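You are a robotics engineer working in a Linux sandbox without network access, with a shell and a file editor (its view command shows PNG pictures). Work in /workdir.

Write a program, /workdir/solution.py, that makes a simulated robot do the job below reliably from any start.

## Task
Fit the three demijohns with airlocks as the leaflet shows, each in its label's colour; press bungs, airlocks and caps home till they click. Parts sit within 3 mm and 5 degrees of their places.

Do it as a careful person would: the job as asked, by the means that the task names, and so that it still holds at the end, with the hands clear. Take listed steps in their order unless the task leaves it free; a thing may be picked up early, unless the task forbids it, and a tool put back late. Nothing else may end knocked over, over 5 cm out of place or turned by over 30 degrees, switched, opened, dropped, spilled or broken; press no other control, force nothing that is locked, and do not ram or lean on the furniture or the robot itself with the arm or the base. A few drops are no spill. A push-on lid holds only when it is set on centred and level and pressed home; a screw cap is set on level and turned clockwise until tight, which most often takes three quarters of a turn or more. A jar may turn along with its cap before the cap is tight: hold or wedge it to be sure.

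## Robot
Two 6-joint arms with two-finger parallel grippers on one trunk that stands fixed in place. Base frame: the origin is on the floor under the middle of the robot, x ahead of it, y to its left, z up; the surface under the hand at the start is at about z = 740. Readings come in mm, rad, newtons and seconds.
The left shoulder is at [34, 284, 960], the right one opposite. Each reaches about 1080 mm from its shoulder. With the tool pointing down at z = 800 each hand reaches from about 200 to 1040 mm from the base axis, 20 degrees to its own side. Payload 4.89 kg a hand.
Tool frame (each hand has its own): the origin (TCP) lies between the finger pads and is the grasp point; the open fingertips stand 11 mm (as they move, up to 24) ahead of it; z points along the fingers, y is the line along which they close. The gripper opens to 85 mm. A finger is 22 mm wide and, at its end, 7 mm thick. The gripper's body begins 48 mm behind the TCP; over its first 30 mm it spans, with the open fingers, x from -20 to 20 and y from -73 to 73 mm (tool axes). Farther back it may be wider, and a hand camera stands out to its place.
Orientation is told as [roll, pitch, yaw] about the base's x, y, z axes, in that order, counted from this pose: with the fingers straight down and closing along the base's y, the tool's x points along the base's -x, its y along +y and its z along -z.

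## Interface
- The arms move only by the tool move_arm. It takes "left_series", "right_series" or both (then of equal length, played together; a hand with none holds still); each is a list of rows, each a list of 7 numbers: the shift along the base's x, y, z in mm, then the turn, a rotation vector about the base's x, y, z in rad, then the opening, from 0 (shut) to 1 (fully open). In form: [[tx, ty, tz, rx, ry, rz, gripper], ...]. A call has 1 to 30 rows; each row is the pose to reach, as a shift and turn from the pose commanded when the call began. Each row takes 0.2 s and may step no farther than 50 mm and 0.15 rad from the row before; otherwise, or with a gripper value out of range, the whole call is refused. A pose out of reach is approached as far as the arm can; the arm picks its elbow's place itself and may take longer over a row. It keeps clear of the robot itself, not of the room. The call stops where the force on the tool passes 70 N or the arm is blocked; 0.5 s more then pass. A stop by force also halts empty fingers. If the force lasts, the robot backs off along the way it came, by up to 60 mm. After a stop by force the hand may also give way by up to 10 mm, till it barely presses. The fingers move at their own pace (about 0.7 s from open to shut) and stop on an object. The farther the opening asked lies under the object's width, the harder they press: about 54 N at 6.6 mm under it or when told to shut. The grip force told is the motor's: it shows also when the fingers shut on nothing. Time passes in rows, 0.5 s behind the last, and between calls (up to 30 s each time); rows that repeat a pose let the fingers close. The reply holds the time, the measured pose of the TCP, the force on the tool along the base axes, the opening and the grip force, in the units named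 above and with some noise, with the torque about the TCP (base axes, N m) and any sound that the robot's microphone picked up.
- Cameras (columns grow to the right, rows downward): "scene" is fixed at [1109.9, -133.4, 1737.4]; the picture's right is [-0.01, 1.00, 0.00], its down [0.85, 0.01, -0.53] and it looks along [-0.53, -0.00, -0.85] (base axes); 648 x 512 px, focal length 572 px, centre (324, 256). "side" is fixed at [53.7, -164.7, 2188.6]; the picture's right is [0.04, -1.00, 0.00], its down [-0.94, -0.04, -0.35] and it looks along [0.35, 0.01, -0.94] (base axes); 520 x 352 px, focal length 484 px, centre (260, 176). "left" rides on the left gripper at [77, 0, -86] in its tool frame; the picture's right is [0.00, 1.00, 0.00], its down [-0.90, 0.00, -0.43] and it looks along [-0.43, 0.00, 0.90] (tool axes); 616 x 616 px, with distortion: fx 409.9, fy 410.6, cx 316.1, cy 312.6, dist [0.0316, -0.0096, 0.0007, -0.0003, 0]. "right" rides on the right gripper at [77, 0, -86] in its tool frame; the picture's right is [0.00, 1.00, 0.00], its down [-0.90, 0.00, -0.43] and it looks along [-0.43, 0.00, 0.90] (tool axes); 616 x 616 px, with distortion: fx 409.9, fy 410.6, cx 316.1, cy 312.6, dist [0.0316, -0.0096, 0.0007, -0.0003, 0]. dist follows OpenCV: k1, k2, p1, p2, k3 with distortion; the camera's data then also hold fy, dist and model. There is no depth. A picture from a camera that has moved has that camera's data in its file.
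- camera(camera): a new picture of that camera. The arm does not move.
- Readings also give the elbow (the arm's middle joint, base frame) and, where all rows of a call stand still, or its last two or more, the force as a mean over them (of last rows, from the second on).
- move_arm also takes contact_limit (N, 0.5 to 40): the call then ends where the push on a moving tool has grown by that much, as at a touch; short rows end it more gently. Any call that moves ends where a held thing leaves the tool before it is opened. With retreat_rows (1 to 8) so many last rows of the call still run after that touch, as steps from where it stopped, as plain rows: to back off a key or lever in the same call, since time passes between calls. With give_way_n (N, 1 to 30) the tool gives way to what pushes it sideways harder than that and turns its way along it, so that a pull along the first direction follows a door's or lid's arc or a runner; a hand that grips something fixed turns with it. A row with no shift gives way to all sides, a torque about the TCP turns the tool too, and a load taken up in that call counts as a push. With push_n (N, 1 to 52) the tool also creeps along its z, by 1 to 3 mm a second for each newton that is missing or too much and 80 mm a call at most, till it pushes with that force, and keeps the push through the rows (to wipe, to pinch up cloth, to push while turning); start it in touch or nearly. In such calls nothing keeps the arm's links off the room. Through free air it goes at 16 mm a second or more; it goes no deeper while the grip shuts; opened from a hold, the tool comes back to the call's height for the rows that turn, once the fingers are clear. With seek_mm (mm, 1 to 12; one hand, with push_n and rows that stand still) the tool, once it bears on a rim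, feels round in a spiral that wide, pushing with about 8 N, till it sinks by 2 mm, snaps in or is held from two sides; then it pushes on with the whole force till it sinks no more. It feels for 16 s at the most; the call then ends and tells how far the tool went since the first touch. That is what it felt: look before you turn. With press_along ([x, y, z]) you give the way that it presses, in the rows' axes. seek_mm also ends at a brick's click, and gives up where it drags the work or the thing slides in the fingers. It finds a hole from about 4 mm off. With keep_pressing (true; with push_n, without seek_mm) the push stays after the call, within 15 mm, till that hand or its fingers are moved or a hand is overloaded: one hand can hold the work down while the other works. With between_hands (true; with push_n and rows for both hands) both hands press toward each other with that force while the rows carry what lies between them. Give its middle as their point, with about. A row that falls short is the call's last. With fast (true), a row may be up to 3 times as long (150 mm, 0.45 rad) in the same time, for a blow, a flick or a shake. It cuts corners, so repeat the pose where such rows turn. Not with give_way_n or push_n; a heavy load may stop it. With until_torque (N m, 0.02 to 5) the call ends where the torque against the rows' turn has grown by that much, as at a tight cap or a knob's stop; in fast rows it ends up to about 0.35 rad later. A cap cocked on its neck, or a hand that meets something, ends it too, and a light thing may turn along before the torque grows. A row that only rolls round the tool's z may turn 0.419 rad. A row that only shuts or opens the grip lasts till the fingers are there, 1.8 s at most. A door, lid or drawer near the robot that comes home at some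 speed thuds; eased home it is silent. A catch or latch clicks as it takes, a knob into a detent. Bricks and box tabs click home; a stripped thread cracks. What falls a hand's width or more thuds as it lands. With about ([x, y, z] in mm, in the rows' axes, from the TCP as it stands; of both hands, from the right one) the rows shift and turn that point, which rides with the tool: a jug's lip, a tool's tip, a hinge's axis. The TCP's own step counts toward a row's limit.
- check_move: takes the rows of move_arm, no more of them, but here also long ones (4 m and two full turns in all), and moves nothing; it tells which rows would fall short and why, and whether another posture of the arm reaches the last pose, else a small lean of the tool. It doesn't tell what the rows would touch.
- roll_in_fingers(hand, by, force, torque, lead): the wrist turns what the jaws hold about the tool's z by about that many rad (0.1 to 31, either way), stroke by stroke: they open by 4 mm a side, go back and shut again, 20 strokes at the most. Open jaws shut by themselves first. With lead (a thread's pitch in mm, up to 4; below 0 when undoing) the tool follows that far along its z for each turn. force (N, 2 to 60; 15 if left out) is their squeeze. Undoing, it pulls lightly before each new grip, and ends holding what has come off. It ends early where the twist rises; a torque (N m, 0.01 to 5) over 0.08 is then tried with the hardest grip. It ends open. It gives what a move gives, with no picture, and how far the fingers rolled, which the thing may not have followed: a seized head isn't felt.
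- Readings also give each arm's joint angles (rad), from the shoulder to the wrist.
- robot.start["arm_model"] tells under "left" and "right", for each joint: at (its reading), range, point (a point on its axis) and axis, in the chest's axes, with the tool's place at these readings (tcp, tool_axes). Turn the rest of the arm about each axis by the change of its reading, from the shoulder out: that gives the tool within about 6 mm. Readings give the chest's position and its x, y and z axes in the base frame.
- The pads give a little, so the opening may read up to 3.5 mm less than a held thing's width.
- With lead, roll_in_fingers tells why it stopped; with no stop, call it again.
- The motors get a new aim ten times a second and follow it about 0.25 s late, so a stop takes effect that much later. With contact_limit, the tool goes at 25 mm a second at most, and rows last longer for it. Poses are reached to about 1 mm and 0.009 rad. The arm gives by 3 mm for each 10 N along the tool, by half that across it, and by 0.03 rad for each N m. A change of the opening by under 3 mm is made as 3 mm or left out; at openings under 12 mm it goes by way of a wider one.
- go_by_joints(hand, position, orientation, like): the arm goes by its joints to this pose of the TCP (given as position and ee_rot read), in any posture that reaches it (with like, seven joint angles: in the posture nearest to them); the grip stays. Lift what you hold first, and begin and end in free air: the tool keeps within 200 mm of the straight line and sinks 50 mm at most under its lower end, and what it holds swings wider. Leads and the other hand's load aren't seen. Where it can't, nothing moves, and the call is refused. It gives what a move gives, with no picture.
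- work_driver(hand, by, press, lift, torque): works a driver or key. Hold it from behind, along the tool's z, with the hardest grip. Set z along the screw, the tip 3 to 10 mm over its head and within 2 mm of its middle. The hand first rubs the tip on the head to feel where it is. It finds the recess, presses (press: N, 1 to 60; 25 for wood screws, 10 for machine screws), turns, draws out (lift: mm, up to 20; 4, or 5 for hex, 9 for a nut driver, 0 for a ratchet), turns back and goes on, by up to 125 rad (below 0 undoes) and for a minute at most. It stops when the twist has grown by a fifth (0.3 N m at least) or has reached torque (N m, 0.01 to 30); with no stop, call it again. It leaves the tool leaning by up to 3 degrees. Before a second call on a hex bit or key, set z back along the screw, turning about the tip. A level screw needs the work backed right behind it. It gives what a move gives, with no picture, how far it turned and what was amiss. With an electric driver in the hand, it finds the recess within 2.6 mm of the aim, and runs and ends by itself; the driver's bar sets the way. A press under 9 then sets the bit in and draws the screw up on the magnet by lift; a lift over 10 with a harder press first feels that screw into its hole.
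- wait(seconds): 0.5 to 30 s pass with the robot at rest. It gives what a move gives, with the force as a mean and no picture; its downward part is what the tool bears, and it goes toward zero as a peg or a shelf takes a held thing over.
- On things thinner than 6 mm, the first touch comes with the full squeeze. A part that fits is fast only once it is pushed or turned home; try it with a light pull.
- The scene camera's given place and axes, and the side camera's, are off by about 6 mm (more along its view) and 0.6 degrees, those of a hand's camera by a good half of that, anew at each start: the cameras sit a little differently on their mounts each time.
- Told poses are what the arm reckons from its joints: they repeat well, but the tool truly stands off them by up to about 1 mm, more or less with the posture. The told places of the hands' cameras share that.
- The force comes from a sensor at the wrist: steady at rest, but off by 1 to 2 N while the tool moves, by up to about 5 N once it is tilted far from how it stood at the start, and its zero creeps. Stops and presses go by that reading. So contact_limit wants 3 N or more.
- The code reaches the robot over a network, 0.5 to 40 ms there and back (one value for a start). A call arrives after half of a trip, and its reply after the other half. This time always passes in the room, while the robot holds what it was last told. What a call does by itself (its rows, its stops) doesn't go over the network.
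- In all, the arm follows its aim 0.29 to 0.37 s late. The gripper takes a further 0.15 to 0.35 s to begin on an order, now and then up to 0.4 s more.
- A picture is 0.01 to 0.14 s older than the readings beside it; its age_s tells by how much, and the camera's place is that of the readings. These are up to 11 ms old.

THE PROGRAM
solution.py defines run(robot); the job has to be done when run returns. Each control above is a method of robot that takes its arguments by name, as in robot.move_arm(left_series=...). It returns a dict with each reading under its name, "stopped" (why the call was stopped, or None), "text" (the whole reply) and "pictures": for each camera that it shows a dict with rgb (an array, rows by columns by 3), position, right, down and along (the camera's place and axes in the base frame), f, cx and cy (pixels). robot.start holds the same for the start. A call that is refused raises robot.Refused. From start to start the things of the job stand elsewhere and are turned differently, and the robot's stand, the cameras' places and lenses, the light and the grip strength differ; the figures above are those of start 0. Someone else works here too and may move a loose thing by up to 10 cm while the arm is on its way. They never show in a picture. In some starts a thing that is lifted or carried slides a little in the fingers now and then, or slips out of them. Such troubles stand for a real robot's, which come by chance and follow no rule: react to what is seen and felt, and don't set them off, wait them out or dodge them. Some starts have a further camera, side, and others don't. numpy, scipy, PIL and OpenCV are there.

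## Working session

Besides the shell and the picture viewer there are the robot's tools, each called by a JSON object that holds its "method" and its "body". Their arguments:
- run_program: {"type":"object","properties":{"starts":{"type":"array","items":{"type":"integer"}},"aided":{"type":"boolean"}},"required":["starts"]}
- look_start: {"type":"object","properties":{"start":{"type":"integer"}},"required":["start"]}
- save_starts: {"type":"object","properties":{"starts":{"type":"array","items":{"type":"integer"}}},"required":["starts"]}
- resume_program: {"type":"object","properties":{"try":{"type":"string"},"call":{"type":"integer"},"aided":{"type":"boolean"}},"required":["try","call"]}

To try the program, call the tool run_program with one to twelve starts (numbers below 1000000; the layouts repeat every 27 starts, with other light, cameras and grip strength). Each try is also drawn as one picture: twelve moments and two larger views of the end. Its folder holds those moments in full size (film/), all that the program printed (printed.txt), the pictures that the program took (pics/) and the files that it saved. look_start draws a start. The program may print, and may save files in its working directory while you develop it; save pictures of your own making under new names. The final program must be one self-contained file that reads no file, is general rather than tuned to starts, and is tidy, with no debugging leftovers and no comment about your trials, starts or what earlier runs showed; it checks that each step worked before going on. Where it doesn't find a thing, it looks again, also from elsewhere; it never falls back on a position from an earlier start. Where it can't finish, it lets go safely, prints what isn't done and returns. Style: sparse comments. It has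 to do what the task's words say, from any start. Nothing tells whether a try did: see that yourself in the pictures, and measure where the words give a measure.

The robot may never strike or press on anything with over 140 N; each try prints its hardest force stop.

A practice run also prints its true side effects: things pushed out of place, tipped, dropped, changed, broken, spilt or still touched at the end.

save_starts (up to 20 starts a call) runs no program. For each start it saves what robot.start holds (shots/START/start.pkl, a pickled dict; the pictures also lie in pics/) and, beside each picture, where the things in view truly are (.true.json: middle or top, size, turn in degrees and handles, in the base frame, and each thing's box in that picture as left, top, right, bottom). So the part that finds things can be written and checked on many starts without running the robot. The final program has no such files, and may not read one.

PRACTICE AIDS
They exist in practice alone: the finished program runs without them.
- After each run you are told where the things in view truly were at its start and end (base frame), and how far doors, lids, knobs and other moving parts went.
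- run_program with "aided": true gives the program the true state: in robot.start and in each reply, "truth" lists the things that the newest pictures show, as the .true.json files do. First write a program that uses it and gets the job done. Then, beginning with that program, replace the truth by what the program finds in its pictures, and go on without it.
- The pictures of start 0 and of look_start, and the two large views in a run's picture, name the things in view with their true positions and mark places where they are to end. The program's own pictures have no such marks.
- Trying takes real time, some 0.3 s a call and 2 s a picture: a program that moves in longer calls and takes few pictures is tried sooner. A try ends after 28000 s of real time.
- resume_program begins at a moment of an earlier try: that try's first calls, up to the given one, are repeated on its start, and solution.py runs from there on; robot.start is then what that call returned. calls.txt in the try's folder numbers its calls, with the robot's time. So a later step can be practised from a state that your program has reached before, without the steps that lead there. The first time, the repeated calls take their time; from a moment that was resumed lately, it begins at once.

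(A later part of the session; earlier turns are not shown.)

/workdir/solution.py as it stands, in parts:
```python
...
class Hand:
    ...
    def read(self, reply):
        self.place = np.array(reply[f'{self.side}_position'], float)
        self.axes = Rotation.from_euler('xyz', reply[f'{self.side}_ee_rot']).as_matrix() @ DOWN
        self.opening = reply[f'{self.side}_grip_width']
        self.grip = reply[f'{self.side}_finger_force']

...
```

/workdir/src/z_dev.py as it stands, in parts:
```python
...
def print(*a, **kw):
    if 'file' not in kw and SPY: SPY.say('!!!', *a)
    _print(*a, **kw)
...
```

```bash
cd /workdir && sed -n 1060,1600p solution.py
```

```text
        layers = np.dstack([picture.table, *votes]) & clear[..., None]
        pixels, near = picture.project(self.cells), norm(self.cells - picture.eye) < 780
        seen = sample(layers.astype(np.float32), pixels) * near[..., None]
        self.bare |= seen[..., 0] > 0.5
        if stand:
            self.bare |= stand.hull().distance(self.cells) < 20
        self.vacant |= self.bare | near & (sample((covered & clear).astype(np.float32), pixels) > 0.5)
        self.votes += seen[..., 1:]
        self.outline()

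    def outline(self):
        rows, columns = (np.flatnonzero(counts >= share * counts.max())
                         for counts, share in ((self.bare.sum(1), 0.2), (self.bare.sum(0), 0.4)))
        self.far = self.cells[rows[-1], 0, 0] - 10
        self.right = min(self.cells[0, columns[0], 1] + 5, -self.ELBOW_ROOM)
        on_table = np.zeros_like(self.bare)
        on_table[rows[0]:rows[-1], columns[0]:columns[-1]] = True
        taken = on_table & ~morph(self.vacant, cv2.MORPH_CLOSE, 2)
        wood, white = (self.votes[..., i] > 0.45 * self.votes[..., 0] for i in (1, 2))
        wood, white = wood & on_table & ~self.bare, white & taken
        wood = morph(morph(wood, cv2.MORPH_CLOSE, 2), cv2.MORPH_OPEN, 2)
        labels, count = ndimage.label(morph(morph(white, cv2.MORPH_CLOSE, 5), cv2.MORPH_OPEN, 4))
        leaflet = np.maximum.accumulate(labels == 1 + np.argmax(np.bincount(labels.ravel(), minlength=2)[1:]))
        self.leaflet_front = self.cells[leaflet, 0].min(initial=self.far)
        if count:
            middle, size, angle = cv2.minAreaRect(self.cells[leaflet, :2].astype(np.float32))
            self.leaflet = [Box(np.append(middle, TABLE), turn(Z * np.radians(angle)), np.append(size, 0) / 2 + 2)]
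        tall = morph(taken & ~wood & ~leaflet, cv2.MORPH_OPEN, 4)
        self.fields = np.dstack([cv2.distanceTransform((~mask).astype(np.uint8), cv2.DIST_L2, 5).clip(0, 1e3) - 0.5
                                 for mask in (wood, leaflet, tall, taken | wood | ~on_table)]) * self.STEP

    def lookup(self, points):
        index = np.clip(np.rint((points[..., :2] - self.cells[0, 0, :2]) / self.STEP).astype(int),
                        0, np.array(self.bare.shape) - 1)
        return self.fields[index[..., 0], index[..., 1]]

    def gap(self, points):
        x, y, height = points[..., 0], points[..., 1], points[..., 2] - TABLE
        over_leaflet = np.maximum((height - 10 - 1.3 * (x - self.leaflet_front)) / 1.64, height - 250)
        things = np.maximum(self.lookup(points)[..., :3], np.stack([height - 32, over_leaflet, height - 170], -1))
        things = np.maximum(things.min(-1), self.cells[0, 0, 0] - x)
        return np.minimum(things, np.minimum(self.far - x, y - self.right))


class Way(NamedTuple):
    """A straight-sided approach, from a safe hover down to a goal."""
    hand: Hand
    axes: np.ndarray
    places: list
    opening: float
    held: Part
    then: str = ''    # what a grasp is good for: to 'fit' the part, or to 'stand', 'lay' or 'upend' it on the table


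def turned_onto(source, target, steps=24):
    """Tool axes that point a direction of the tool frame along the target, all round it."""
    def frame(axis, side):
        side = unit(side - axis * (side @ axis))
        return np.stack([axis, side, np.cross(axis, side)], 1)
    level = np.cross(Z, target) if abs(target[2]) < 0.9 else Y
    spins = turn(np.outer(np.arange(steps) * 2 * np.pi / steps, target))
    return spins @ frame(target, level) @ frame(source, Y if abs(source[1]) < 0.9 else X).T


def leaning(angle):
    """The axis of a part in the tool frame; at 0 its top points to the wrist."""
    return np.array([-np.sin(angle), 0.0, -np.cos(angle)])


def pad_reach(width, direction, opening):
    """How far the pads stand out from the TCP in a direction of the tool frame, as they close on that width."""
    tip = fingertip(width)
    return (11 * abs(direction[0]) + (opening / 2 + 7) * abs(direction[1])
            + max(tip * direction[2], (tip - 38) * direction[2]))


def bites(shape, centres, axis):
    """How far within the pads' outline each mm of a part's widest stretch lies, for centres in the tool frame."""
    wide = np.concatenate([np.arange(low + 0.5, high) for outer, _, low, high in shape.tubes
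                           if outer > shape.radius - 1])
    x, _, z = centres.T[..., None] + np.outer(axis, wide - shape.length / 2)[:, None]
    return np.minimum(11 - abs(x), 18 - abs(z - fingertip(2 * shape.radius) + 18))


def best_hold(part, axis, opening, floors):
    """The part between the pads, in the tool frame, or None.

    floors are (direction, distance): the pads may not reach farther that way from its middle.
    """
    shape = part.shape
    tip = fingertip(2 * shape.radius)
    centres = table_grid(np.arange(-20.0, 21), tip + np.arange(-24, 30, 0.5)).reshape(-1, 3)[:, [0, 2, 1]] * [1, 0, 1]
    for direction, distance in floors:
        centres = centres[pad_reach(2 * shape.radius, direction, opening) - centres @ direction <= distance]
    if not len(centres):
        return None
    depths = bites(shape, centres, axis)
    off_centre = 0.04 * abs(centres[:, 0]) + 0.03 * abs(centres[:, 2] - tip + 10)
    best = np.argmax(np.clip(depths / 7, 0, 1).sum(1) - off_centre)
    return replace(part, centre=centres[best], axis=axis) if depths[best].max() > 3.4 else None


def side_holds(part, floor, opening, steps):
    """(tool axes, part in the tool frame) of grasps across a part.

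    floor gives, for the part's axis in the tool frame, the limit to the pads where it is set down.
    """
    known = {}
    for lean in np.arange(steps) * 2 * np.pi / steps:
        axis = leaning(lean)
        for axes in turned_onto(axis, part.axis, steps):
            key = (lean, *np.round(axes[2], 2))
            if axes[2, 2] < STEEP and key not in known:
                known[key] = best_hold(part, axis, opening, [(-axes[2], part.centre[2] - TABLE - 1.5), floor(axis)])
            if known.get(key):
                yield axes, known[key]


def end_holds(part, opening, steps):
    """(tool axes, part in the tool frame) of grasps by the ends, for a part that has rolled against something."""
    tip = fingertip(part.shape.length)
    for axis, offset in itertools.product((Y, -Y), (0, -6, 6)):
        for axes in turned_onto(axis, part.axis, steps):
            down = -axes[2]
            if axes[2, 2] < STEEP:
                spare = part.centre[2] - TABLE - 1.5 + offset * down[0] - pad_reach(part.shape.length, down, opening)
                depth = min(tip + spare / down[2], 12)
                if depth > 3.4:
                    yield axes, replace(part, centre=np.array([offset, 0, tip - depth]), axis=axis)


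def skew(held):
    """How far a part is turned in the fingers from the way it is best fitted."""
    return angle_between(held.axis, leaning(np.radians(75) if held.kind == 'airlock' else 0))


def fit_for_seat(held):
    """Whether a part lies in the fingers so that it can be fitted."""
    shape = held.shape
    reach = pad_reach(held.width, -held.axis, 0) + held.centre @ held.axis + shape.length / 2
    return reach < shape.depth + 4 and skew(held) < 0.6


class Scene:
    """Keeps track of all things, and finds collision-free ways among them."""
    WIDE, CLOSE = 18.0, 3.0    # least clearance when travelling and when creeping
    WARY = 100.0               # the stand is loose, so travel keeps this much farther from its sides
    SAG = 18.0                 # the arm sinks by up to this much as it pushes a part home

    def __init__(self, hands):
        self.hands = hands
        self.room = Room()
        self.stand = None
        self.loose = []
        self.strays = set()  # names of parts that have fallen or were not as expected
        self.shunned = []    # ways that have ended in a setback

    def wanted(self):
        fitted = self.stand.fitted if self.stand else ()
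        kinds = {c: [k for k in STEPS if k != 'float' and (c, k) not in fitted] for c in COLOURS}
        return {**kinds, 'white': ['float']}

    def take_in(self, picture, load=None):
        screens = (self.stand.solids() if self.stand else []) + (load.solids() if load else [])
        wanted = self.wanted()
        self.loose = [part for part in self.loose if part.kind in wanted[part.colour]]
        leaflet = self.room.leaflet if self.strays else []
        found = picture.parts[:] = find_parts(picture, screens + leaflet, wanted, self.loose, self.strays)
        kept = []
        for old in self.loose:
            rivals = [new for new in found if new.overlaps(old) or old.overlaps(new)]
            others = [s for part in self.loose + found if norm(part.centre - old.centre) > 30 for s in part.solids()]
            share = colour_share(picture, old, screens + others)
            if share is not None and share < 0.15 or any(new.score > old.score - 0.08 for new in rivals):
                continue
            kept.append(old)
            found = [new for new in found if new not in rivals]
        self.loose = kept + found
        if picture.eye[2] > TABLE + 200 and picture.table.mean() > 0.05:
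            self.room.take_in(picture, self.stand, found, screens)

    def gap(self, points, ignore=None, wary=False):
        """Distance of points from everything but the table top and the robot."""
        result = self.room.gap(points)
        if self.stand:
            distance = self.stand.hull(self.WARY * wary).distance(points)
            near = distance < 70
            if near.any() and not wary:
                distance[near] = np.min([s.distance(points[near]) for s in self.stand.solids()], axis=0)
            result = np.minimum(result, distance)
        low = points[..., 2] < TABLE + 110
        if low.any():
            cloud, distance = points[low], result[low]
            bounds = Box((cloud.max(0) + cloud.min(0)) / 2, np.eye(3), np.ptp(cloud, axis=0) / 2)
            for part in self.loose:
                if part is not ignore and bounds.distance(part.centre) < 110:
                    for solid in part.solids()[:3]:
                        distance = np.minimum(distance, solid.distance(cloud))
            result[low] = distance
        return result

    def clearance(self, hand, places, axes, opening, held=None, ignore=None, wary=False, at_seat=False):
        """The least gap round the arm and what it holds, for each pose; below 0 out of reach."""
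        axes = np.broadcast_to(axes, (len(places), 3, 3))
        posture, ok = hand.arm.inverse(places, axes)
        result = np.full(len(places), -1e3)
        if not ok.any():
            return result
        places, axes, balls, radii = hand.arm.forward(posture[ok])
        fingertips, body = gripper_points(round(opening), 22.0 if wary else 10.0)
        balls = balls - Z * self.SAG * at_seat
        cloud = [body] + [fingertips] * (not at_seat) + [s.corners()[::2] for s in (held.solids() if held else [])]
        points = np.concatenate([balls, places[:, None] + np.concatenate(cloud) @ np.swapaxes(axes, 1, 2)], 1)
        over_table = points[..., 2] - TABLE
        if not wary:
            over_table[:, len(radii) + len(body):] = np.inf
        gaps = np.minimum(self.gap(points, ignore, wary), over_table)
        gaps[:, :len(radii)] -= radii
        result[ok] = np.minimum(gaps.min(1), self.apart(hand, posture[ok]) - self.WIDE)
        return result

    def other(self, hand):
        return self.hands[1 - self.hands.index(hand)]

    def apart(self, hand, postures):
        """The gap to the other arm where that is parked, for each posture."""
        def balls(arm, posture):
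            place, frame, centres, radii = arm.forward(posture)
            gripper = (place - 55 * frame[..., 2])[..., None, :]
            return np.concatenate([centres[..., ::2, :], gripper], -2), np.append(radii[::2] + 10, 110)
        ours, radii = balls(hand.arm, postures)
        theirs, _ = balls(self.other(hand).arm, self.other(hand).parked)
        return (norm(ours[:, :, None] - theirs) - radii[:, None] - radii).min((1, 2))

    def route(self, hand, place, axes, opening):
        """Poses that take the hand to a pose through free air."""
        def between(a, b, step, spin):
            for count in itertools.count(max(1, int(abs(b - a).max() / spin))):
                places, frames = hand.arm.forward(np.linspace(a, b, count + 1))[:2]
                if (norm(np.diff(places, axis=0)).max() < step
                        and norm(turn_between(frames[:-1], frames[1:])).max() < spin):
                    return places[1:], frames[1:]

        def clearance(places, frames):
            return self.clearance(hand, places, frames, opening, hand.held, wary=True)

        start, goal = hand.posture, hand.arm.inverse(place, axes)[0]
        places, frames = hand.arm.forward(np.linspace(start, goal, 3))[:2]
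        vias = [(p + Z * rise - back * unit((p - hand.arm.base) * [1, 1, 0]), f) for p, f in zip(places, frames)
                for rise in (0, 60, 130, 220) for back in (0, 110, 240) if rise or back]
        places, frames = (np.array(column) for column in zip(*vias))
        free = clearance(places, frames) > self.WIDE
        nodes = np.vstack([start, goal, hand.arm.inverse(places[free], frames[free])[0]])
        spots = hand.arm.forward(nodes)[0]
        costs = 4 + norm(spots[:, None] - spots) / 45 + abs(nodes[:, None] - nodes).max(-1) / 0.24
        at_start = clearance(hand.place[None], hand.axes[None])[0]
        checked = set()
        while True:
            length, before = dijkstra(costs, indices=0, return_predecessors=True)
            if not np.isfinite(length[1]):
                raise Setback(f'no free way for the {hand.side} hand')
            chain = [1]
            while chain[0]:
                chain.insert(0, before[chain[0]])
            for a, b in zip(chain, chain[1:]):
                least = self.WIDE - 3 if a else np.clip(at_start - 2, 0, self.WIDE - 3)
                if (a, b) not in checked and clearance(*between(nodes[a], nodes[b], 25, 0.13)).min() < least:
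                    costs[a, b] = np.inf
                    break
                checked.add((a, b))
            else:
                poses = []
                for a, b in zip(chain, chain[1:]):
                    poses += zip(*between(nodes[a], nodes[b], 44, 0.13))
                    poses += poses[-1:]
                return poses

    def side_exits(self, hand, place):
        """Directions along the row, for a place behind the stand from which the arm may not reach up."""
        depth, row = self.stand.axes.T[:2]
        if place[2] > TABLE + 110 or (place - self.stand.centre) @ depth < Stand.BOARD[0]:
            return []
        row = row * np.sign((hand.arm.base - place) @ row)
        return [unit(row + 0.5 * Z), unit(row + 0.15 * Z), unit(row + 0.3 * Z - 0.25 * depth)]

    def way_down(self, hand, place, axes, opening, held, rise, run, ignore=None, at_seat=False):
        """A way to a place: it ends with a drop by rise, after a straight run of about that length or more."""
        knee = place + Z * rise
        drop = np.linspace(place, knee, 4)
        if self.clearance(hand, drop, axes, opening, ignore=ignore, at_seat=at_seat).min() < self.CLOSE:
            return None
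        back = -axes[:, 2]
        for direction in [back] + [unit(back + Z), Z] * bool(back[2] < 0.99) + self.side_exits(hand, place):
            lengths = np.arange(10.0, 480 - 140 * direction[2], 10)
            places = knee + np.outer(lengths, direction)
            safe = np.flatnonzero(self.clearance(hand, places, axes, opening, held, wary=True) > self.WIDE)
            if len(safe):
                end = safe[np.argmin(abs(lengths[safe] - run))]
                if self.clearance(hand, places[:end + 1], axes, opening, held, ignore).min() > self.CLOSE:
                    return Way(hand, axes, [places[end], knee, place], opening, held)
        return None

    def ranked(self, hand, places, frames, opening, ignore=None, at_seat=False, least=CLOSE):
        """The cost of each pose that is free, with its index."""
        gaps = np.concatenate([self.clearance(hand, places[i:i + 100], frames[i:i + 100], opening,
                                              ignore=ignore, at_seat=at_seat) for i in range(0, len(places), 100)])
        postures = hand.arm.inverse(places, frames)[0]
        costs = (0.2 * np.maximum(18 - gaps, 0) ** 2 + 20 * np.maximum(0.6 - postures[:, 2], 0)
                 + 6 * abs(postures[:, 4]) + 2 * norm(postures - hand.posture)
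                 + 3 * (norm(turn_between(hand.axes, frames)) > 0.1))
        failures = np.zeros(len(places))
        for way in self.shunned:
            near = (way.hand is hand) * (norm(places - way.places[-1]) < 40)
            failures += near * (norm(turn_between(way.axes, frames)) < 0.4)
            costs += 6 * near
        costs += 24 * failures
        return sorted((costs[i], i) for i in np.flatnonzero((gaps > least) & (failures < 2)))

    def way_to_seat(self, hand, held, seat, opening, carrying=True):
        frames = turned_onto(held.axis, Z)
        places = seat.centre - frames @ held.centre
        row = self.stand.axes[:, 1]
        options = [(cost - 4 * frames[i, :, 1] @ row, i)
                   for cost, i in self.ranked(hand, places, frames, opening, at_seat=True)]
        for _, i in sorted(options)[:12]:
            way = self.way_down(hand, places[i], frames[i], opening, held if carrying else None,
                                seat.shape.poised, 50, at_seat=True)
            if way:
                return way._replace(held=held)
        return None

    def way_to_press(self, seat, first):
        """With the fingertips on top of a part, or with their lower corners if the tool must lean."""
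        for lean, hand in itertools.product(np.radians([0, 15, -15, 30, -30]), (first, self.other(first))):
            axis = leaning(lean)
            touch = np.array([11 * np.sign(lean), 0, fingertip(PRESSING)])
            centre = touch - axis * (seat.shape.rim - seat.shape.length / 2)
            way = self.way_to_seat(hand, replace(seat, centre=centre, axis=axis), seat, PRESSING, carrying=False)
            if way:
                return way
        return None

    def open_spots(self, hands, origin, ignore):
        """Free places on the table that all these hands reach, best first."""
        spots = self.room.cells[::5, ::5].reshape(-1, 3)
        space = np.minimum(self.gap(spots + Z * 10, ignore), self.room.lookup(spots)[:, 3])
        away = np.array([norm((spots - hand.arm.base)[:, :2]) for hand in hands])
        merit = (np.minimum(space, 95) + 0.4 * np.minimum(self.stand.hull().distance(spots), 160)
                 - 0.03 * norm(spots - origin) - 0.1 * abs(away - 580).max(0))
        usable = (space > 55) & (away.min(0) > 400) & (away.max(0) < 850) & (spots[:, 1] > self.room.right + 230)
        while usable.any():
            spot = spots[usable][np.argmax(merit[usable])]
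            usable &= norm(spots - spot) > 70
            yield spot

    def way_to_table(self, hand, held, rest, fitter, origin, ignore=None):
        """A way to 'stand', 'lay' or 'upend' a part where the fitting hand can take it."""
        opening = held.width + 12
        for spot in itertools.islice(self.open_spots({hand, fitter}, origin, ignore), 8):
            outward = bearing(spot - fitter.arm.base)
            level = [heading(outward + a) for a in np.radians([0, 45, -45, 90, -90])]
            goals = {'stand': [Z], 'lay': level, 'upend': [-Z]}[rest]
            frames = np.concatenate([turned_onto(held.axis, axis) for axis in goals])
            frames = frames[(frames[:, 2, 2] < -0.45) & (abs(frames[:, 2, 1]) < 0.3)]
            if not len(frames):
                return None
            places = replace(held, axis=goals[0]).resting_at(spot).centre - frames @ held.centre
            pads = [pad_reach(held.width, -axes[2], opening) for axes in frames]
            places[:, 2] = np.maximum(places[:, 2], TABLE + np.array(pads))
            options = [(cost + 40 * abs(frames[i, 2, 1]), i)
                       for cost, i in self.ranked(hand, places, frames, opening, ignore)]
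            for _, i in sorted(options)[:4]:
                way = self.way_down(hand, places[i], frames[i], opening, held, 30, 50, ignore)
                if way:
                    return way
        return None

    def fitter(self, seat):
        """The hand that reaches a seat best."""
        return min(self.hands, key=lambda hand: norm((seat.centre - hand.arm.base)[:2]))

    def grasps(self, part, floor, thorough):
        """Free grasps as (hand, place, axes, opening, held), cheapest first; by the part's ends if floor is None."""
        options = []
        steps, plays, least = (72, (9,), self.CLOSE) if thorough else (24, (14, 9), 7)
        for play in plays:
            opening = (2 * part.shape.radius if floor else part.shape.length) + play
            holds = list(side_holds(part, floor, opening, steps) if floor else end_holds(part, opening, steps))
            if holds:
                frames, helds = (np.array(column) for column in zip(*holds))
                places = np.array([part.centre - axes @ held.centre for axes, held in holds])
                extra = 30 * np.arccos(np.minimum(-frames[:, 2, 2], 1)) + 30 * abs(frames[:, 2, 1]) + 14 - play
                extra += [60 * min(skew(held), 0.6) * (part.kind == 'airlock')
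                          + 8 * max(6 - bites(part.shape, held.centre[None], held.axis).max(), 0) for held in helds]
                options += [(cost + extra[i], (hand, places[i], frames[i], opening, helds[i])) for hand in self.hands
                            for cost, i in self.ranked(hand, places, frames, opening, part, least=least)]
        return [grasp for _, grasp in sorted(options, key=lambda option: option[0])]

    def first_grasp(self, part, floor, onward, thorough):
        """The best way to take a part such that onward(hand, held) finds a way to go on with it."""
        goes_on, tried = {}, Counter()
        for hand, place, axes, opening, held in self.grasps(part, floor, thorough):
            key = (hand, *np.round(held.axis, 2))
            if key not in goes_on:
                goes_on[key] = onward(hand, held)
            if goes_on[key] and tried[key] < 8:
                tried[key] += 1
                way = self.way_down(hand, place, axes, opening, held, 35, 70, part)
                if way or sum(tried.values()) > 60:
                    return way
        return None

    def stays_free(self, part):
        """Whether a part can still be taken with ease once all stacks have their full height."""
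        later = copy(self)
        later.stand = self.stand.with_parts(itertools.product(COLOURS, STEPS))
        later.loose = [part]
        floor = part.shape.depth - part.shape.length / 2
        return bool(later.first_grasp(part, lambda axis: (-axis, floor), lambda hand, held: True, False))

    def way_to_grasp(self, part, seat, to_fit=True):
        """A grasp from which the part can be fitted, else one from which it can be put in a better place."""
        shape = part.shape

        def to_seat(hand, held):
            return fit_for_seat(held) and self.way_to_seat(hand, held, seat, held.width + 10)

        def to_table(rest):
            return lambda hand, held: self.way_to_table(hand, held, rest, self.fitter(seat), part.centre, part)

        in_the_open = self.gap(part.centre[None], part)[0] > 55
        aims = []
        if to_fit and not part.upset:
            aims += [('fit', lambda axis: (-axis, shape.depth - shape.length / 2))]
        if part.kind != 'airlock' and part.axis[2] > -0.7:    # what stands on its head is laid flat first
            aims += [('stand', lambda axis: (-axis, shape.length / 2 - 1.5))]
        if part.kind == 'airlock' or part.upset:
            aims += [('lay', lambda axis: (unit(Z - axis * axis[2]), shape.radius - 1.5))]
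        if part.lying:
            aims += [('lay', None)]
        if part.axis[2] < -0.3 and not in_the_open:
            aims += [('upend', lambda axis: (axis, shape.length / 2 - 1.5))]
        tries = list(itertools.product((False, True), aims))
        if in_the_open:
            tries.sort(key=lambda entry: aims.index(entry[1]))
        for thorough, (then, floor) in tries:
            way = self.first_grasp(part, floor, to_seat if then == 'fit' else to_table(then), thorough)
            if way:
                return way._replace(then=then)
        return None

    def way_to_nudge(self, part):
        """A way for the shut fingers to the side of a part, and on along the table to push it into more room."""
        corners = np.concatenate([tube.corners() for tube in part.solids()]) - part.centre
        frames = np.concatenate([turned_onto(leaning(lean), Z) for lean in np.radians([0, 20, -20, 40, -40])])
        lowest = np.array([pad_reach(0, -axes[2], 0) for axes in frames])
        heights = [4] + [14] * bool(np.ptp(corners[:, 2]) > 20)
        sweeps = [np.outer(np.arange(0, 61, 10), heading(self.stand.yaw + a)) for a in np.arange(24) * np.pi / 12]
        options = [(self.gap(part.centre + sweep, part), sweep) for sweep in sweeps]
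        options = sorted((o for o in options if o[0].min() > o[0][0] - 8), key=lambda o: -min(o[0][-1], 80))
        for (_, sweep), hand, height in itertools.product(options, self.hands, heights):
            course = unit(sweep[-1])
            places = part.centre + ((corners @ course).min() - 18) * course - fingertip(0) * frames[:, :, 2]
            places[:, 2] = TABLE + height + lowest
            for _, i in self.ranked(hand, places, frames, 0)[:40]:
                path = places[i] + np.vstack([sweep, sweep[-1] - np.outer([30, 60], frames[i, :, 2])])
                if self.clearance(hand, path, frames[i], 0, ignore=part).min() > self.CLOSE:
                    way = self.way_down(hand, places[i], frames[i], 0, None, 35, 70)
                    if way:
                        return way._replace(places=way.places + [places[i] + sweep[-1]])
        return None


# ---------------------------------------------------------------- the job

class Job:
    TRIES = 12

    def __init__(self, robot):
        self.hands = [Hand(robot, side) for side in ('right', 'left')]
        self.scene = Scene(self.hands)
        self.busy = self.hands[0]  # the hand at work; the other one is parked
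        self.album = []           # pictures for the calibration; None once that is done
        self.last_place = {}      # where each part was last seen or held
        self.confirmed = False    # whether a search has just found the stand where it was thought to be
        self.latest = None        # the picture of the last look
        self.last_way = None
        self.tried = []           # places at which the part now wanted has been gone for
        self.done = set()

    # ------------------------------------------------------------ getting about

    def park(self, hand):
        outward = np.sign(hand.arm.base[1])
        for angle in outward * np.array([0.45, 0.3, 0.15, 0, -0.15, -0.3, -0.45]):
            place, axes = hand.arm.base + 380 * heading(angle) + Z * 200, turn(Z * angle) @ DOWN
            if self.scene.clearance(hand, place[None], axes, WIDEST, wary=True)[0] > 2 * Scene.WIDE:
                if norm(place - hand.place) > 10:
                    hand.play(self.scene.route(hand, place, axes, hand.asked))
                break
        hand.parked = hand.posture

    def travel(self, hand, place, axes, opening):
        if hand is not self.busy:
            self.park(self.scene.other(hand))
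            self.busy = hand
        poses = self.scene.route(hand, place, axes, hand.asked if hand.held else opening)
        if not hand.held:
            hand.asked = min(opening, WIDEST)
            poses = [(hand.place, hand.axes)] * 4 * int(hand.opening > opening + 8) + poses
        hand.play(poses)

    def back_off(self, hand):
        """From among things up into free air."""
        scene, lengths = self.scene, np.arange(0.0, 450, 10)
        inward = unit((hand.arm.base - hand.place) * [1, 1, 0])
        best = (-np.inf, None)
        directions = [Z, -hand.axes[:, 2], unit(Z - hand.axes[:, 2]), unit(Z + 0.3 * inward), unit(Z + inward)]
        for direction in directions + (scene.side_exits(hand, hand.place) if scene.stand else []):
            places = hand.place + np.outer(lengths, direction)
            safe = scene.clearance(hand, places, hand.axes, hand.opening, hand.held, wary=True) > Scene.WIDE
            if safe[0]:
                return
            if safe.any():
                end = np.argmax(safe) + 1
                merit = np.minimum(scene.clearance(hand, places[1:end], hand.axes, hand.opening), 10)
                merit = merit.min() + 0.3 * merit.mean() + 2 * direction[2]
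                best = max(best, (merit, places[end - 1]), key=lambda option: option[0])
        hand.creep([hand.place + Z * 80 if best[1] is None else best[1]], limit=25)

    def arrive(self, plan):
        """Goes to the hover of the way that plan gives and looks, till the way stands, or after three looks."""
        looked, looks = None, 0
        for _ in range(6):
            way = self.last_way = plan()
            hand = way.hand
            if (hand is looked and norm(way.places[0] - hand.place) < 25
                    and norm(turn_between(hand.axes, way.axes)) < 0.15):
                if not hand.held:
                    hand.asked = way.opening
                hand.glide(way.places[:1], way.axes, step=10)
```

```bash
cd /workdir && sed -n 1600,2142p solution.py
```

```text
                hand.glide(way.places[:1], way.axes, step=10)
                return way
            self.travel(hand, way.places[0], way.axes, way.opening)
            if looks == 3:
                return way
            looked = hand if self.look(hand) else None
            looks += bool(looked)
        raise Setback('the stand keeps moving')

    def withdraw(self, way):
        hand = way.hand
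        hand.play(hand.straight([np.append(hand.place[:2], way.places[1][2])], step=12))
        hand.glide([way.places[0]], way.axes, step=25)

    # ------------------------------------------------------------ looking

    def digest(self, picture):
        """Takes in what a picture shows; tells whether the stand is where it was."""
        scene, hand = self.scene, picture.hand
        if hand.held and not hand.held.endwise:
            self.check_hold(picture)
        load = hand.held and hand.held.carried_to(picture.tool_place, picture.tool_axes)
        if scene.stand:
            fit = track_stand(picture, scene.stand, scene.stand.centre, load.solids() if load else [],
                              5.0 if self.album is None else 14.0)
            if fit.count > 80 and fit.support < 0.5:
                if not self.confirmed or fit.support < 0.3:
                    return False
            elif fit.count > 250:
                scene.stand = fit.thing
        scene.take_in(picture, load)
        return True

    def look(self, hand):
        """Tells whether the hand has stayed in place; it leaves it to find a stand that has moved."""
        picture = self.latest = hand.picture()
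        if self.album is not None:
            self.album.append(picture.afresh())
        stayed = self.digest(picture)
        if not stayed:
            self.locate_stand(hand)
        return stayed

    def views(self, hands, spots, screens):
        """High poses within reach, each with the spots that it shows."""
        grid = table_grid(np.arange(400, 901, 100), np.arange(-650, 451, 100)).reshape(-1, 3) + Z * 350
        places, frames = (np.array(column) for column in zip(*itertools.product(grid, turned_onto(-Z, Z, 8))))
        views = []
        for hand in hands:
            sample_picture = hand.first_picture
            usable = np.pad(sample_picture.clear_of([])[20:-20, 20:-20], 20)
            usable = morph(usable, cv2.MORPH_ERODE, 12).astype(np.float32)
            within = hand.arm.inverse(places, frames)[1]
            for place, axes in zip(places[within], frames[within]):
                eye = place + axes @ hand.mount[0]
                alike = sample_picture.tool_place + (spots - place) @ axes @ sample_picture.tool_axes.T
                shown = (sample(usable, sample_picture.project(alike)[None])[0] > 0.5) & (norm(spots - eye) < 620)
                views.append((hand, place, axes, shown & ~hidden(spots, eye, screens)))
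        return views

    def go_to_view(self, views, weights):
        """Moves to the view that shows the most weight, and takes it off the list; gives it, or None."""
        def merit(view):
            hand, place, axes, shown = view
            effort = norm(place - hand.place) / 4000 + norm(turn_between(hand.axes, axes)) / 20
            return weights[shown].sum() * (1 - effort - 0.25 * (hand is not self.busy))
        views.sort(key=merit)
        while views and weights[views[-1][3]].sum() >= 1:
            hand, place, axes, _ = view = views.pop()
            if self.scene.clearance(hand, place[None], axes, WIDEST, hand.held, wary=True)[0] > Scene.WIDE:
                self.travel(hand, place, axes, WIDEST)
                return view
        return None

    def stand_in(self, pictures):
        rough, old = find_stand(pictures), self.scene.stand
        if rough is None or old and rough.colours != old.colours:
            return None
        rough = rough.with_parts(old.fitted if old else ())
        fits = [track_stand(picture, rough, rough.centre, reach=14) for picture in pictures]
        fit = max(fits, key=lambda f: f.support * f.count)
        return fit.thing if fit.support > 0.4 and fit.count > 200 else None

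    def locate_stand(self, hand=None):
        old = self.scene.stand
        middle, span = (old.centre, 260) if old else (np.array([700.0, 0, TABLE]), 500)
        spots = middle + Z * 30 + table_grid([-130, -55, 20], np.linspace(-span, span, 13)).reshape(-1, 3) * [1, 1, 0]
        views = [view for view in self.views([hand] if hand else self.hands, spots, []) if view[1][0] < middle[0] - 60]
        weights = np.ones(len(spots))
        for _ in range(6):
            view = self.go_to_view(views, weights)
            if view is None:
                break
            picture = view[0].picture()
            stand = self.stand_in([picture])
            if stand:
                self.confirmed = bool(old) and norm(stand.centre - old.centre) < 4
                self.scene.stand = stand
                self.digest(picture)
                return
            weights[view[3]] *= 0.6
        raise Setback('the stand is not to be seen')

    def search(self, found, near=None):
        """Looks over the table, view by view, till found() or till nothing is left to see."""
        scene = self.scene
        spots = scene.room.cells[::6, ::6].reshape(-1, 3) + Z * 12
        spots = spots[scene.stand.hull().distance(spots) > 12]
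        views = self.views([self.busy] if self.busy.held else self.hands, spots, [scene.stand.hull(6)])
        unseen = np.ones(len(spots))
        focus = 1 if near is None else 0.2 + 3 * np.exp(-(norm((spots - near)[:, :2]) / 130) ** 2)
        for _ in range(24):
            bare = morph(scene.room.bare, cv2.MORPH_DILATE, 12)
            index = np.rint((spots[:, :2] - scene.room.cells[0, 0, :2]) / Room.STEP).astype(int)
            weights = unseen * focus * bare[index[:, 0], index[:, 1]]
            if found(max(weights[view[3]].sum() for view in views)):
                return True
            view = self.go_to_view(views, weights)
            if view is None:
                return False
            if self.look(view[0]):
                unseen[view[3]] *= 0.04
        return found(0)

    def calibrate_camera(self, hand):
        """Views one part from all round, which shows how the camera truly sits on its mount."""
        scene = self.scene
        marks = sorted((part for part in scene.loose if not part.lying and part.score > 0.85),
                       key=lambda part: abs(norm((part.centre - hand.arm.base)[:2]) - 560)
                       - min(scene.stand.hull().distance(part.centre), part.centre[1] - scene.room.right - 100, 220))
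        for mark, angle in itertools.product(marks[:1], (-2.1, -0.7, 0.7, 2.1)):
            axes = turn(Z * (bearing(mark.centre - hand.arm.base) + angle)) @ DOWN
            places = mark.centre + np.outer(np.arange(110, 330, 20), Z)
            free = scene.clearance(hand, places, axes, WIDEST, wary=True) > Scene.WIDE
            if free.any():
                self.travel(hand, places[np.argmax(free)], axes, WIDEST)
                self.look(hand)
        sightings = [(picture, part) for picture in self.album if picture.hand is hand
                     for part in picture.parts if part.score > 0.85 and not part.lying]
        hand.correction = calibrate(sightings)

    def survey(self):
        scene = self.scene
        pictures = [hand.first_picture for hand in self.hands]
        scene.stand = self.stand_in(pictures)
        for picture in pictures:
            scene.take_in(picture)
        self.album += [picture.afresh() for picture in pictures]
        for hand in self.hands:
            self.park(hand)
        if not scene.stand:
            self.locate_stand()
        self.search(lambda gain: gain < 12 or gain < 40 and not self.missing())
        for hand in sorted(self.hands, key=lambda hand: hand is not self.busy):
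            self.calibrate_camera(hand)
        scene.room = Room()
        for picture in self.album:
            self.digest(picture.afresh())
        self.album = None

    def candidates(self, seat):
        return sorted((part for part in self.scene.loose if str(part) == str(seat)), key=lambda part: -part.score)

    def missing(self, least=SURE):
        stand = self.scene.stand
        seats = [str(stand.seat(kind, colour)) for kind in STEPS for colour in COLOURS
                 if (colour, kind) not in stand.fitted]
        return Counter(seats) - Counter(str(part) for part in self.scene.loose if part.score >= least)

    def seek(self, name):
        """Searches for a part till it is seen for certain, or at least doubtfully after some views."""
        self.scene.strays.add(name)
        views = itertools.count()
        self.search(lambda gain: name not in self.missing(SURE if next(views) < 6 else 0), self.last_place.get(name))

    # ------------------------------------------------------------ taking and laying down

    def check_hold(self, picture):
        """Measures how the part lies in the fingers."""
        hand = picture.hand
        place, axes = picture.tool_place, picture.tool_axes
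        pivot = place + axes[:, 2] * (fingertip(hand.opening) - 8)
        load, closing = hand.held.carried_to(place, axes), axes[:, 1]
        across = np.cross(closing, load.axis) * (4 if load.kind == 'airlock' else 0.3)
        shifts = [twist(load.axis * 5), twist(across), twist(closing * 0.6)]
        slid = fit_edges(picture, load, pivot, shifts)
        turned = fit_edges(picture, load, pivot, shifts + [twist(spin=closing * 0.1)])
        fit = turned if turned.support > slid.support + 0.05 else slid
        if fit.support > 0.35:
            hand.held = fit.thing.seen_from(place, axes)

    def between_fingers(self, hand, part):
        """Looks at a part from close by and takes it off the list; gives it as it is seen."""
        scene, picture = self.scene, hand.picture()
        others = scene.stand.solids()
        fit = refine_resting(picture, part, others)
        if fit.support < 0.6 and not part.propped:
            loose_fit = refine_resting(picture, replace(part, propped=True), others)
            fit = loose_fit if loose_fit.support > max(0.6, fit.support + 0.15) else fit
        share = colour_share(picture, fit.thing, others)
        scene.loose.remove(part)
        if fit.support < 0.45 or share is not None and share < 0.25:
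            scene.strays.add(str(part))
            scene.take_in(picture)
            raise Setback(f'the {part} is not between the fingers')
        seen = right_way_round(picture, fit.thing, others)
        if angle_between(seen.axis, part.axis) > 0.35:
            scene.strays.add(str(part))
            scene.loose.append(replace(seen, score=max(seen.score, SURE)))
            raise Setback(f'the {part} is turned otherwise than it seemed')
        return seen

    def take(self, part, seat, to_fit=True):
        """Picks a part up; gives the way by which it did."""
        scene = self.scene

        def plan():
            nonlocal part
            near = [p for p in self.candidates(seat) if norm(p.centre - part.centre) < 130]
            if not near:
                raise Setback(f'the {seat} is not where it was')
            part = min(near, key=lambda p: norm(p.centre - part.centre))
            self.last_place[str(part)] = part.centre
            way = scene.way_to_grasp(part, seat, to_fit)
            if not way:
                raise Blocked(part)
            return way

        way = self.arrive(plan)
        hand = way.hand
        if hand.creep(way.places[1:]):
            raise Setback(f'something is in the way of the {part}')
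        seen = self.between_fingers(hand, part)
        shift = (seen.centre - way.axes @ way.held.centre - hand.place) * [1, 1, seen.propped]
        if norm(shift) > 1.5:
            hand.creep([hand.place + shift], step=3)
        held = seen.seen_from(hand.place, hand.axes)
        axis = way.held.axis if way.held.endwise else unit(held.axis * [1, 0, 1])
        hand.held = replace(held, centre=held.centre * [1, 0, 1], axis=axis, propped=False)
        hand.open_to(way.held.width - part.shape.squeeze)
        if hand.opening > way.held.width + 4:
            hand.held = None
            hand.open_to(way.opening)
            scene.strays.add(str(part))
            raise Setback(f'what the fingers meet is too wide for the {part}')
        scene.strays.discard(str(part))
        self.withdraw(way)
        return way

    def lay_down(self, hand, seat, rest=None):
        usual = 'lay' if seat.kind == 'airlock' else 'stand'

        def plan():
            for goal in dict.fromkeys([rest or usual, 'lay', 'upend']):
                way = self.scene.way_to_table(hand, hand.held, goal, self.scene.fitter(seat), hand.place)
                if way:
                    return way
            raise Setback(f'no place to lay the {seat} down')

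        way = self.arrive(plan)
        if hand.creep([way.places[1], way.places[2] + Z * 6]):
            raise Setback('something is in the way on the table')
        hand.creep([way.places[2] - Z * 2], step=2, limit=4)
        self.scene.loose.append(replace(hand.load.resting_at(hand.load.centre), score=SURE))
        hand.held = None
        hand.open_to(way.opening)
        self.withdraw(way)
        self.look(hand)

    def shift(self, part):
        """Moves a part to an open spot."""
        seat = self.scene.stand.seat(part.kind, COLOURS[1] if part.kind == 'float' else part.colour)
        way = self.take(part, seat, to_fit=False)
        self.lay_down(way.hand, seat, way.then)

    def clear_the_back(self):
        """Brings forward the parts that the growing stacks would put out of reach."""
        scene, staying = self.scene, []

        def pending():
            return [part for part in scene.loose
                    if part.kind != 'collar' and scene.stand.hull().distance(part.centre) < 200
                    and all(norm(part.centre - centre) > 10 for centre in staying)]

        def step():
            if self.busy.held:
                return self.let_go()
            part = pending()[0]
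            if not scene.stays_free(part):
                with suppress(Blocked):
                    return self.shift(part)
            staying.append(part.centre)

        self.persist(step, lambda: not pending() and not self.busy.held)

    def make_room(self, part):
        """Moves the nearest neighbour of a part away, or forgets the part so that it is looked for afresh."""
        for other in sorted(self.scene.loose, key=lambda p: norm(p.centre - part.centre)):
            if 1 < norm(other.centre - part.centre) < 120:
                with suppress(Blocked):
                    return self.shift(other)
        self.scene.loose = [other for other in self.scene.loose if not other.overlaps(part)]
        raise Setback(f'there is no free grasp of the {part}')

    def nudge(self, part):
        """Pushes a part that can't be taken as it lies a little way off, if there is a way to do so."""
        scene, way = self.scene, self.scene.way_to_nudge(part)
        if way:
            self.travel(way.hand, way.places[0], way.axes, 0)
            if not way.hand.creep(way.places[1:3]):
                way.hand.creep(way.places[3:], step=10, limit=10)
            scene.loose.remove(part)
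            scene.strays.add(str(part))
            raise Setback(f'the {part} had to be pushed aside')

    def let_go(self):
        """Sets down what is held; tells whether the hand is empty."""
        hand = self.busy
        return self.persist(lambda: self.lay_down(hand, hand.load), lambda: not hand.held)

    # ------------------------------------------------------------ fitting

    def aim(self, hand, kind, colour):
        """Looks at the held part and its seat; gives the tool's pose with the part home."""
        picture = hand.picture()
        self.check_hold(picture)
        load = hand.held.carried_to(picture.tool_place, picture.tool_axes)
        stand = self.scene.stand
        if kind == 'cap':    # it may hide most of its own stack
            fit = track_stand(picture, stand, stand.centre, load.solids())
        else:
            motions = [twist(X * 5), twist(Y * 5)] + [twist(Z * 2.5)] * (kind == 'airlock')
            fit = fit_edges(picture, replace(stand, focus=colour), stand.centre, motions, load.solids())
        if fit.support < (0.25 if self.confirmed else 0.4):
            raise Astray(f'the {colour} demijohn is not where it was')
        tilt = np.cross(load.axis, Z)
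        axes = turn(tilt * (norm(tilt) > 0.025)) @ picture.tool_axes
        return fit.thing.seat(kind, colour).centre - axes @ hand.held.centre, axes

    def insert(self, hand, kind, colour):
        scene, shape = self.scene, KINDS[kind]
        opening = 2 * shape.radius + 10

        def plan():
            seat = scene.stand.seat(kind, colour)
            way = fit_for_seat(hand.held) and scene.way_to_seat(hand, hand.held, seat, opening)
            if not way:
                raise Awkward()
            return way

        way = self.arrive(plan)
        if hand.creep(way.places[1:2]):
            raise Setback(f'something is in the way over the {colour} demijohn')
        if not any(self.engage(hand, kind, colour, insist) for insist in (False, False, True, True)):
            raise Setback(f'the {hand.held} does not go in')
        scene.stand = scene.stand.with_parts([(colour, kind)])
        self.confirmed = False
        hand.held = None
        hand.open_to(opening)
        self.withdraw(way)
        if hand.clicked if shape.pushes else is_seated(hand.picture(), scene.stand, kind, colour):
            self.done.add((colour, kind))

    def engage(self, hand, kind, colour, insist):
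        """Lowers the held part onto its seat and pushes it; lifts it again unless it has gone in."""
        shape = KINDS[kind]
        home, axes = self.aim(hand, kind, colour)
        if norm((home - hand.place)[:2]) > 3 or norm(turn_between(hand.axes, axes)) > 0.06:
            hand.settle(home + Z * shape.poised, axes)
            home, axes = self.aim(hand, kind, colour)
        hand.settle(home + Z * (shape.poised - 3), axes)
        hand.clicked = False
        if not hand.creep([home - Z * 5], axes, step=2.5, limit=4) and not hand.clicked:
            raise Astray(f'the {hand.held} finds no seat')

        def height():
            return 0 if hand.clicked else hand.place[2] - home[2]

        if shape.entered < height() < shape.travel + 4:
            hand.push_down([15 if shape.pushes else 8], seek_mm=4)
        if shape.pushes and height() < (shape.travel + 4 if insist else shape.entered):
            hand.push_down(shape.pushes)
        if height() < shape.proud:
            return True
        hand.glide([home + Z * shape.poised], axes, step=5)
        return False

    def hover_over(self, kind, colour):
        def plan():
            way = self.scene.way_to_press(self.scene.stand.seat(kind, colour), self.busy)
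            if not way:
                raise Setback(f'no way to the {colour} {kind}')
            return way

        return self.arrive(plan)

    def stands_straight(self, colour):
        """Looks whether a finished stack has its cap over the middle of its demijohn."""
        try:
            self.hover_over('cap', colour)
        except MISHAPS as setback:
            self.recover(setback)
            return False
        stand = self.scene.stand
        stacks = [solid for c, kind in stand.fitted for solid in stand.seat(kind, c).solids()]
        bare = track_stand(self.latest, replace(stand, fitted=frozenset()), stand.centre, stacks, 2.0)
        seat = bare.thing.seat('cap', colour)
        fit = fit_edges(self.latest, seat, seat.centre, [twist(X * 6), twist(Y * 6)])
        return fit.support > 0.4 and norm(fit.thing.centre - seat.centre) < 2

    def confirm(self, kind, colour):
        """Looks whether a part is on its seat, and presses it home with the fingertips if it is to click."""
        scene = self.scene
        way = self.hover_over(kind, colour)
        hand, seat = way.hand, scene.stand.seat(kind, colour)
        if seat.shape.pushes:
            hand.clicked = False
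            if hand.creep(way.places[1:2]):
                raise Setback(f'something is in the way over the {colour} demijohn')
            there = hand.creep([way.places[2] - Z * 4], step=3, limit=4)
            if there:
                hand.push_down([20, 32, 43, 52])
            home = hand.clicked or there and hand.place[2] - way.places[2][2] < 2.5
        else:
            there = home = is_seated(hand.picture(), scene.stand, kind, colour)
        if home:
            self.done.add((colour, kind))
        elif not there:
            scene.stand = scene.stand.without(kind, colour)
        if seat.shape.pushes:
            self.withdraw(way)
        if not home:
            raise Setback(f'the {seat} is not home')

    def fetch(self, kind, colour):
        """Gets the part for a seat into a hand, by way of the table where one grasp won't do."""
        scene = self.scene
        seat = scene.stand.seat(kind, colour)
        if all(part.score < SURE for part in self.candidates(seat)):
            self.seek(str(seat))
        parts = self.candidates(seat)
        if not parts:    # it may have fallen onto its seat
            scene.stand = scene.stand.with_parts([(colour, kind)])
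            raise Setback(f'the {seat} is not on the table')
        part = min(parts, key=lambda p: (-min(p.score, SURE), norm(p.centre - seat.centre)))
        if sum(norm(part.centre - place) < 25 for place in self.tried) > 2:
            self.tried.clear()
            self.nudge(part)
        self.tried.append(part.centre)
        try:
            way = self.take(part, seat)
        except Blocked as blocked:
            return self.make_room(*blocked.args)
        if way.then != 'fit':
            self.lay_down(way.hand, seat, way.then)

    def advance(self, kind, colour):
        """Takes the next step towards having this part fitted."""
        seat = self.scene.stand.seat(kind, colour)
        hand = self.busy
        if hand.held and str(hand.held) != str(seat):
            self.let_go()
        elif hand.held:
            try:
                self.insert(hand, kind, colour)
            except Awkward:
                self.lay_down(hand, seat)
        elif (colour, kind) in self.scene.stand.fitted:
            self.confirm(kind, colour)
        else:
            self.fetch(kind, colour)

    def recover(self, setback):
        print(f'Trying again: {setback}')
        hand, scene = self.busy, self.scene
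        fallen = None if hand.grips() or not hand.held else hand.load
        if fallen:
            self.last_place[str(fallen)] = fallen.centre
            scene.strays.add(str(fallen))
            hand.held = None
        elif self.last_way:
            scene.shunned.append(self.last_way)
        self.last_way = None
        with suppress(*MISHAPS):
            self.back_off(hand)
            if isinstance(setback, Astray):
                self.locate_stand(hand)
            else:
                self.look(hand)
            if fallen:
                self.seek(str(fallen))

    def persist(self, step, finished):
        """Repeats a step till the work is finished; tells whether it is."""
        setbacks = 0
        for _ in range(4 * self.TRIES):
            if finished() or setbacks == self.TRIES:
                break
            try:
                step()
            except MISHAPS as setback:
                setbacks += 1
                self.recover(setback)
        return finished()

    def complete(self, kind, colour):
        self.scene.shunned.clear()
        self.tried.clear()
        self.done.discard((colour, kind))
        return self.persist(lambda: self.advance(kind, colour), lambda: (colour, kind) in self.done)

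    def work(self):
        if not self.persist(self.survey, lambda: self.album is None):
            return
        colours = self.scene.stand.colours
        for kind in STEPS:
            if kind in ('collar', 'airlock'):
                self.clear_the_back()
            colours = [colour for colour in colours if self.complete(kind, colour)]
        for _ in range(2):
            leaning_stacks = [colour for colour in colours if not self.stands_straight(colour)]
            colours = [colour for colour in leaning_stacks if self.complete('cap', colour)]

    def finish(self):
        hand = self.busy
        if not self.let_go():
            with suppress(Setback):
                hand.creep([np.append(hand.place[:2], TABLE)], limit=4)
            with suppress(Setback):
                hand.held = None
                hand.open_to(WIDEST)
        for hand in self.hands:
            with suppress(Setback):
                self.back_off(hand)
                self.park(hand)
        left = [f'{colour} {kind}' for kind in STEPS for colour in COLOURS if (colour, kind) not in self.done]
        print('Not done: ' + ', '.join(left) if left else 'All three demijohns are fitted.')


def run(robot):
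    job = Job(robot)
    job.work()
    job.finish()
```

```bash
cd /workdir && python - <<'E'
import ast,re,collections
src=open('solution.py').read()
t=ast.parse(src)
defs=[]
for n in ast.walk(t):
    if isinstance(n,(ast.FunctionDef,ast.ClassDef)): defs.append(n.name)
    if isinstance(n,(ast.Import,ast.ImportFrom)): defs+= [a.asname or a.name for a in n.names]
    if isinstance(n,ast.Attribute) and isinstance(n.ctx,ast.Store): defs.append(n.attr)
    if isinstance(n,ast.Name) and isinstance(n.ctx,ast.Store): defs.append(n.id)
c=collections.Counter(re.findall(r'\w+',src))
print([d for d in set(defs) if c[d]<2])
# unused locals
for f in ast.walk(t):
    if isinstance(f,ast.FunctionDef):
        st={n.id for n in ast.walk(f) if isinstance(n,ast.Name) and isinstance(n.ctx,ast.Store)}|{a.arg for a in f.args.args}
        ld={n.id for n in ast.walk(f) if isinstance(n,ast.Name) and isinstance(n.ctx,ast.Load)}
        u=st-ld-{'_','self'}
        if u: print(f.name,u)
import builtins
alld={n.id for n in ast.walk(t) if isinstance(n,ast.Name) and isinstance(n.ctx,ast.Store)}|set(defs)|{a.arg for n in ast.walk(t) if isinstance(n,ast.arguments) for a in n.args+([n.kwarg] if n.kwarg else [])}|{h.name for h in ast.walk(t) if isinstance(h,ast.ExceptHandler)}
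print('undefined',{n.id for n in ast.walk(t) if isinstance(n,ast.Name)}-alld-set(dir(builtins)))
E
python -c "import solution"; cp solution.py old/solution_final_run27.py; md5sum solution.py
```

```text
['__str__']
undefined set()
d325100300209aa29c63bfc1f4ec53b8  solution.py
```

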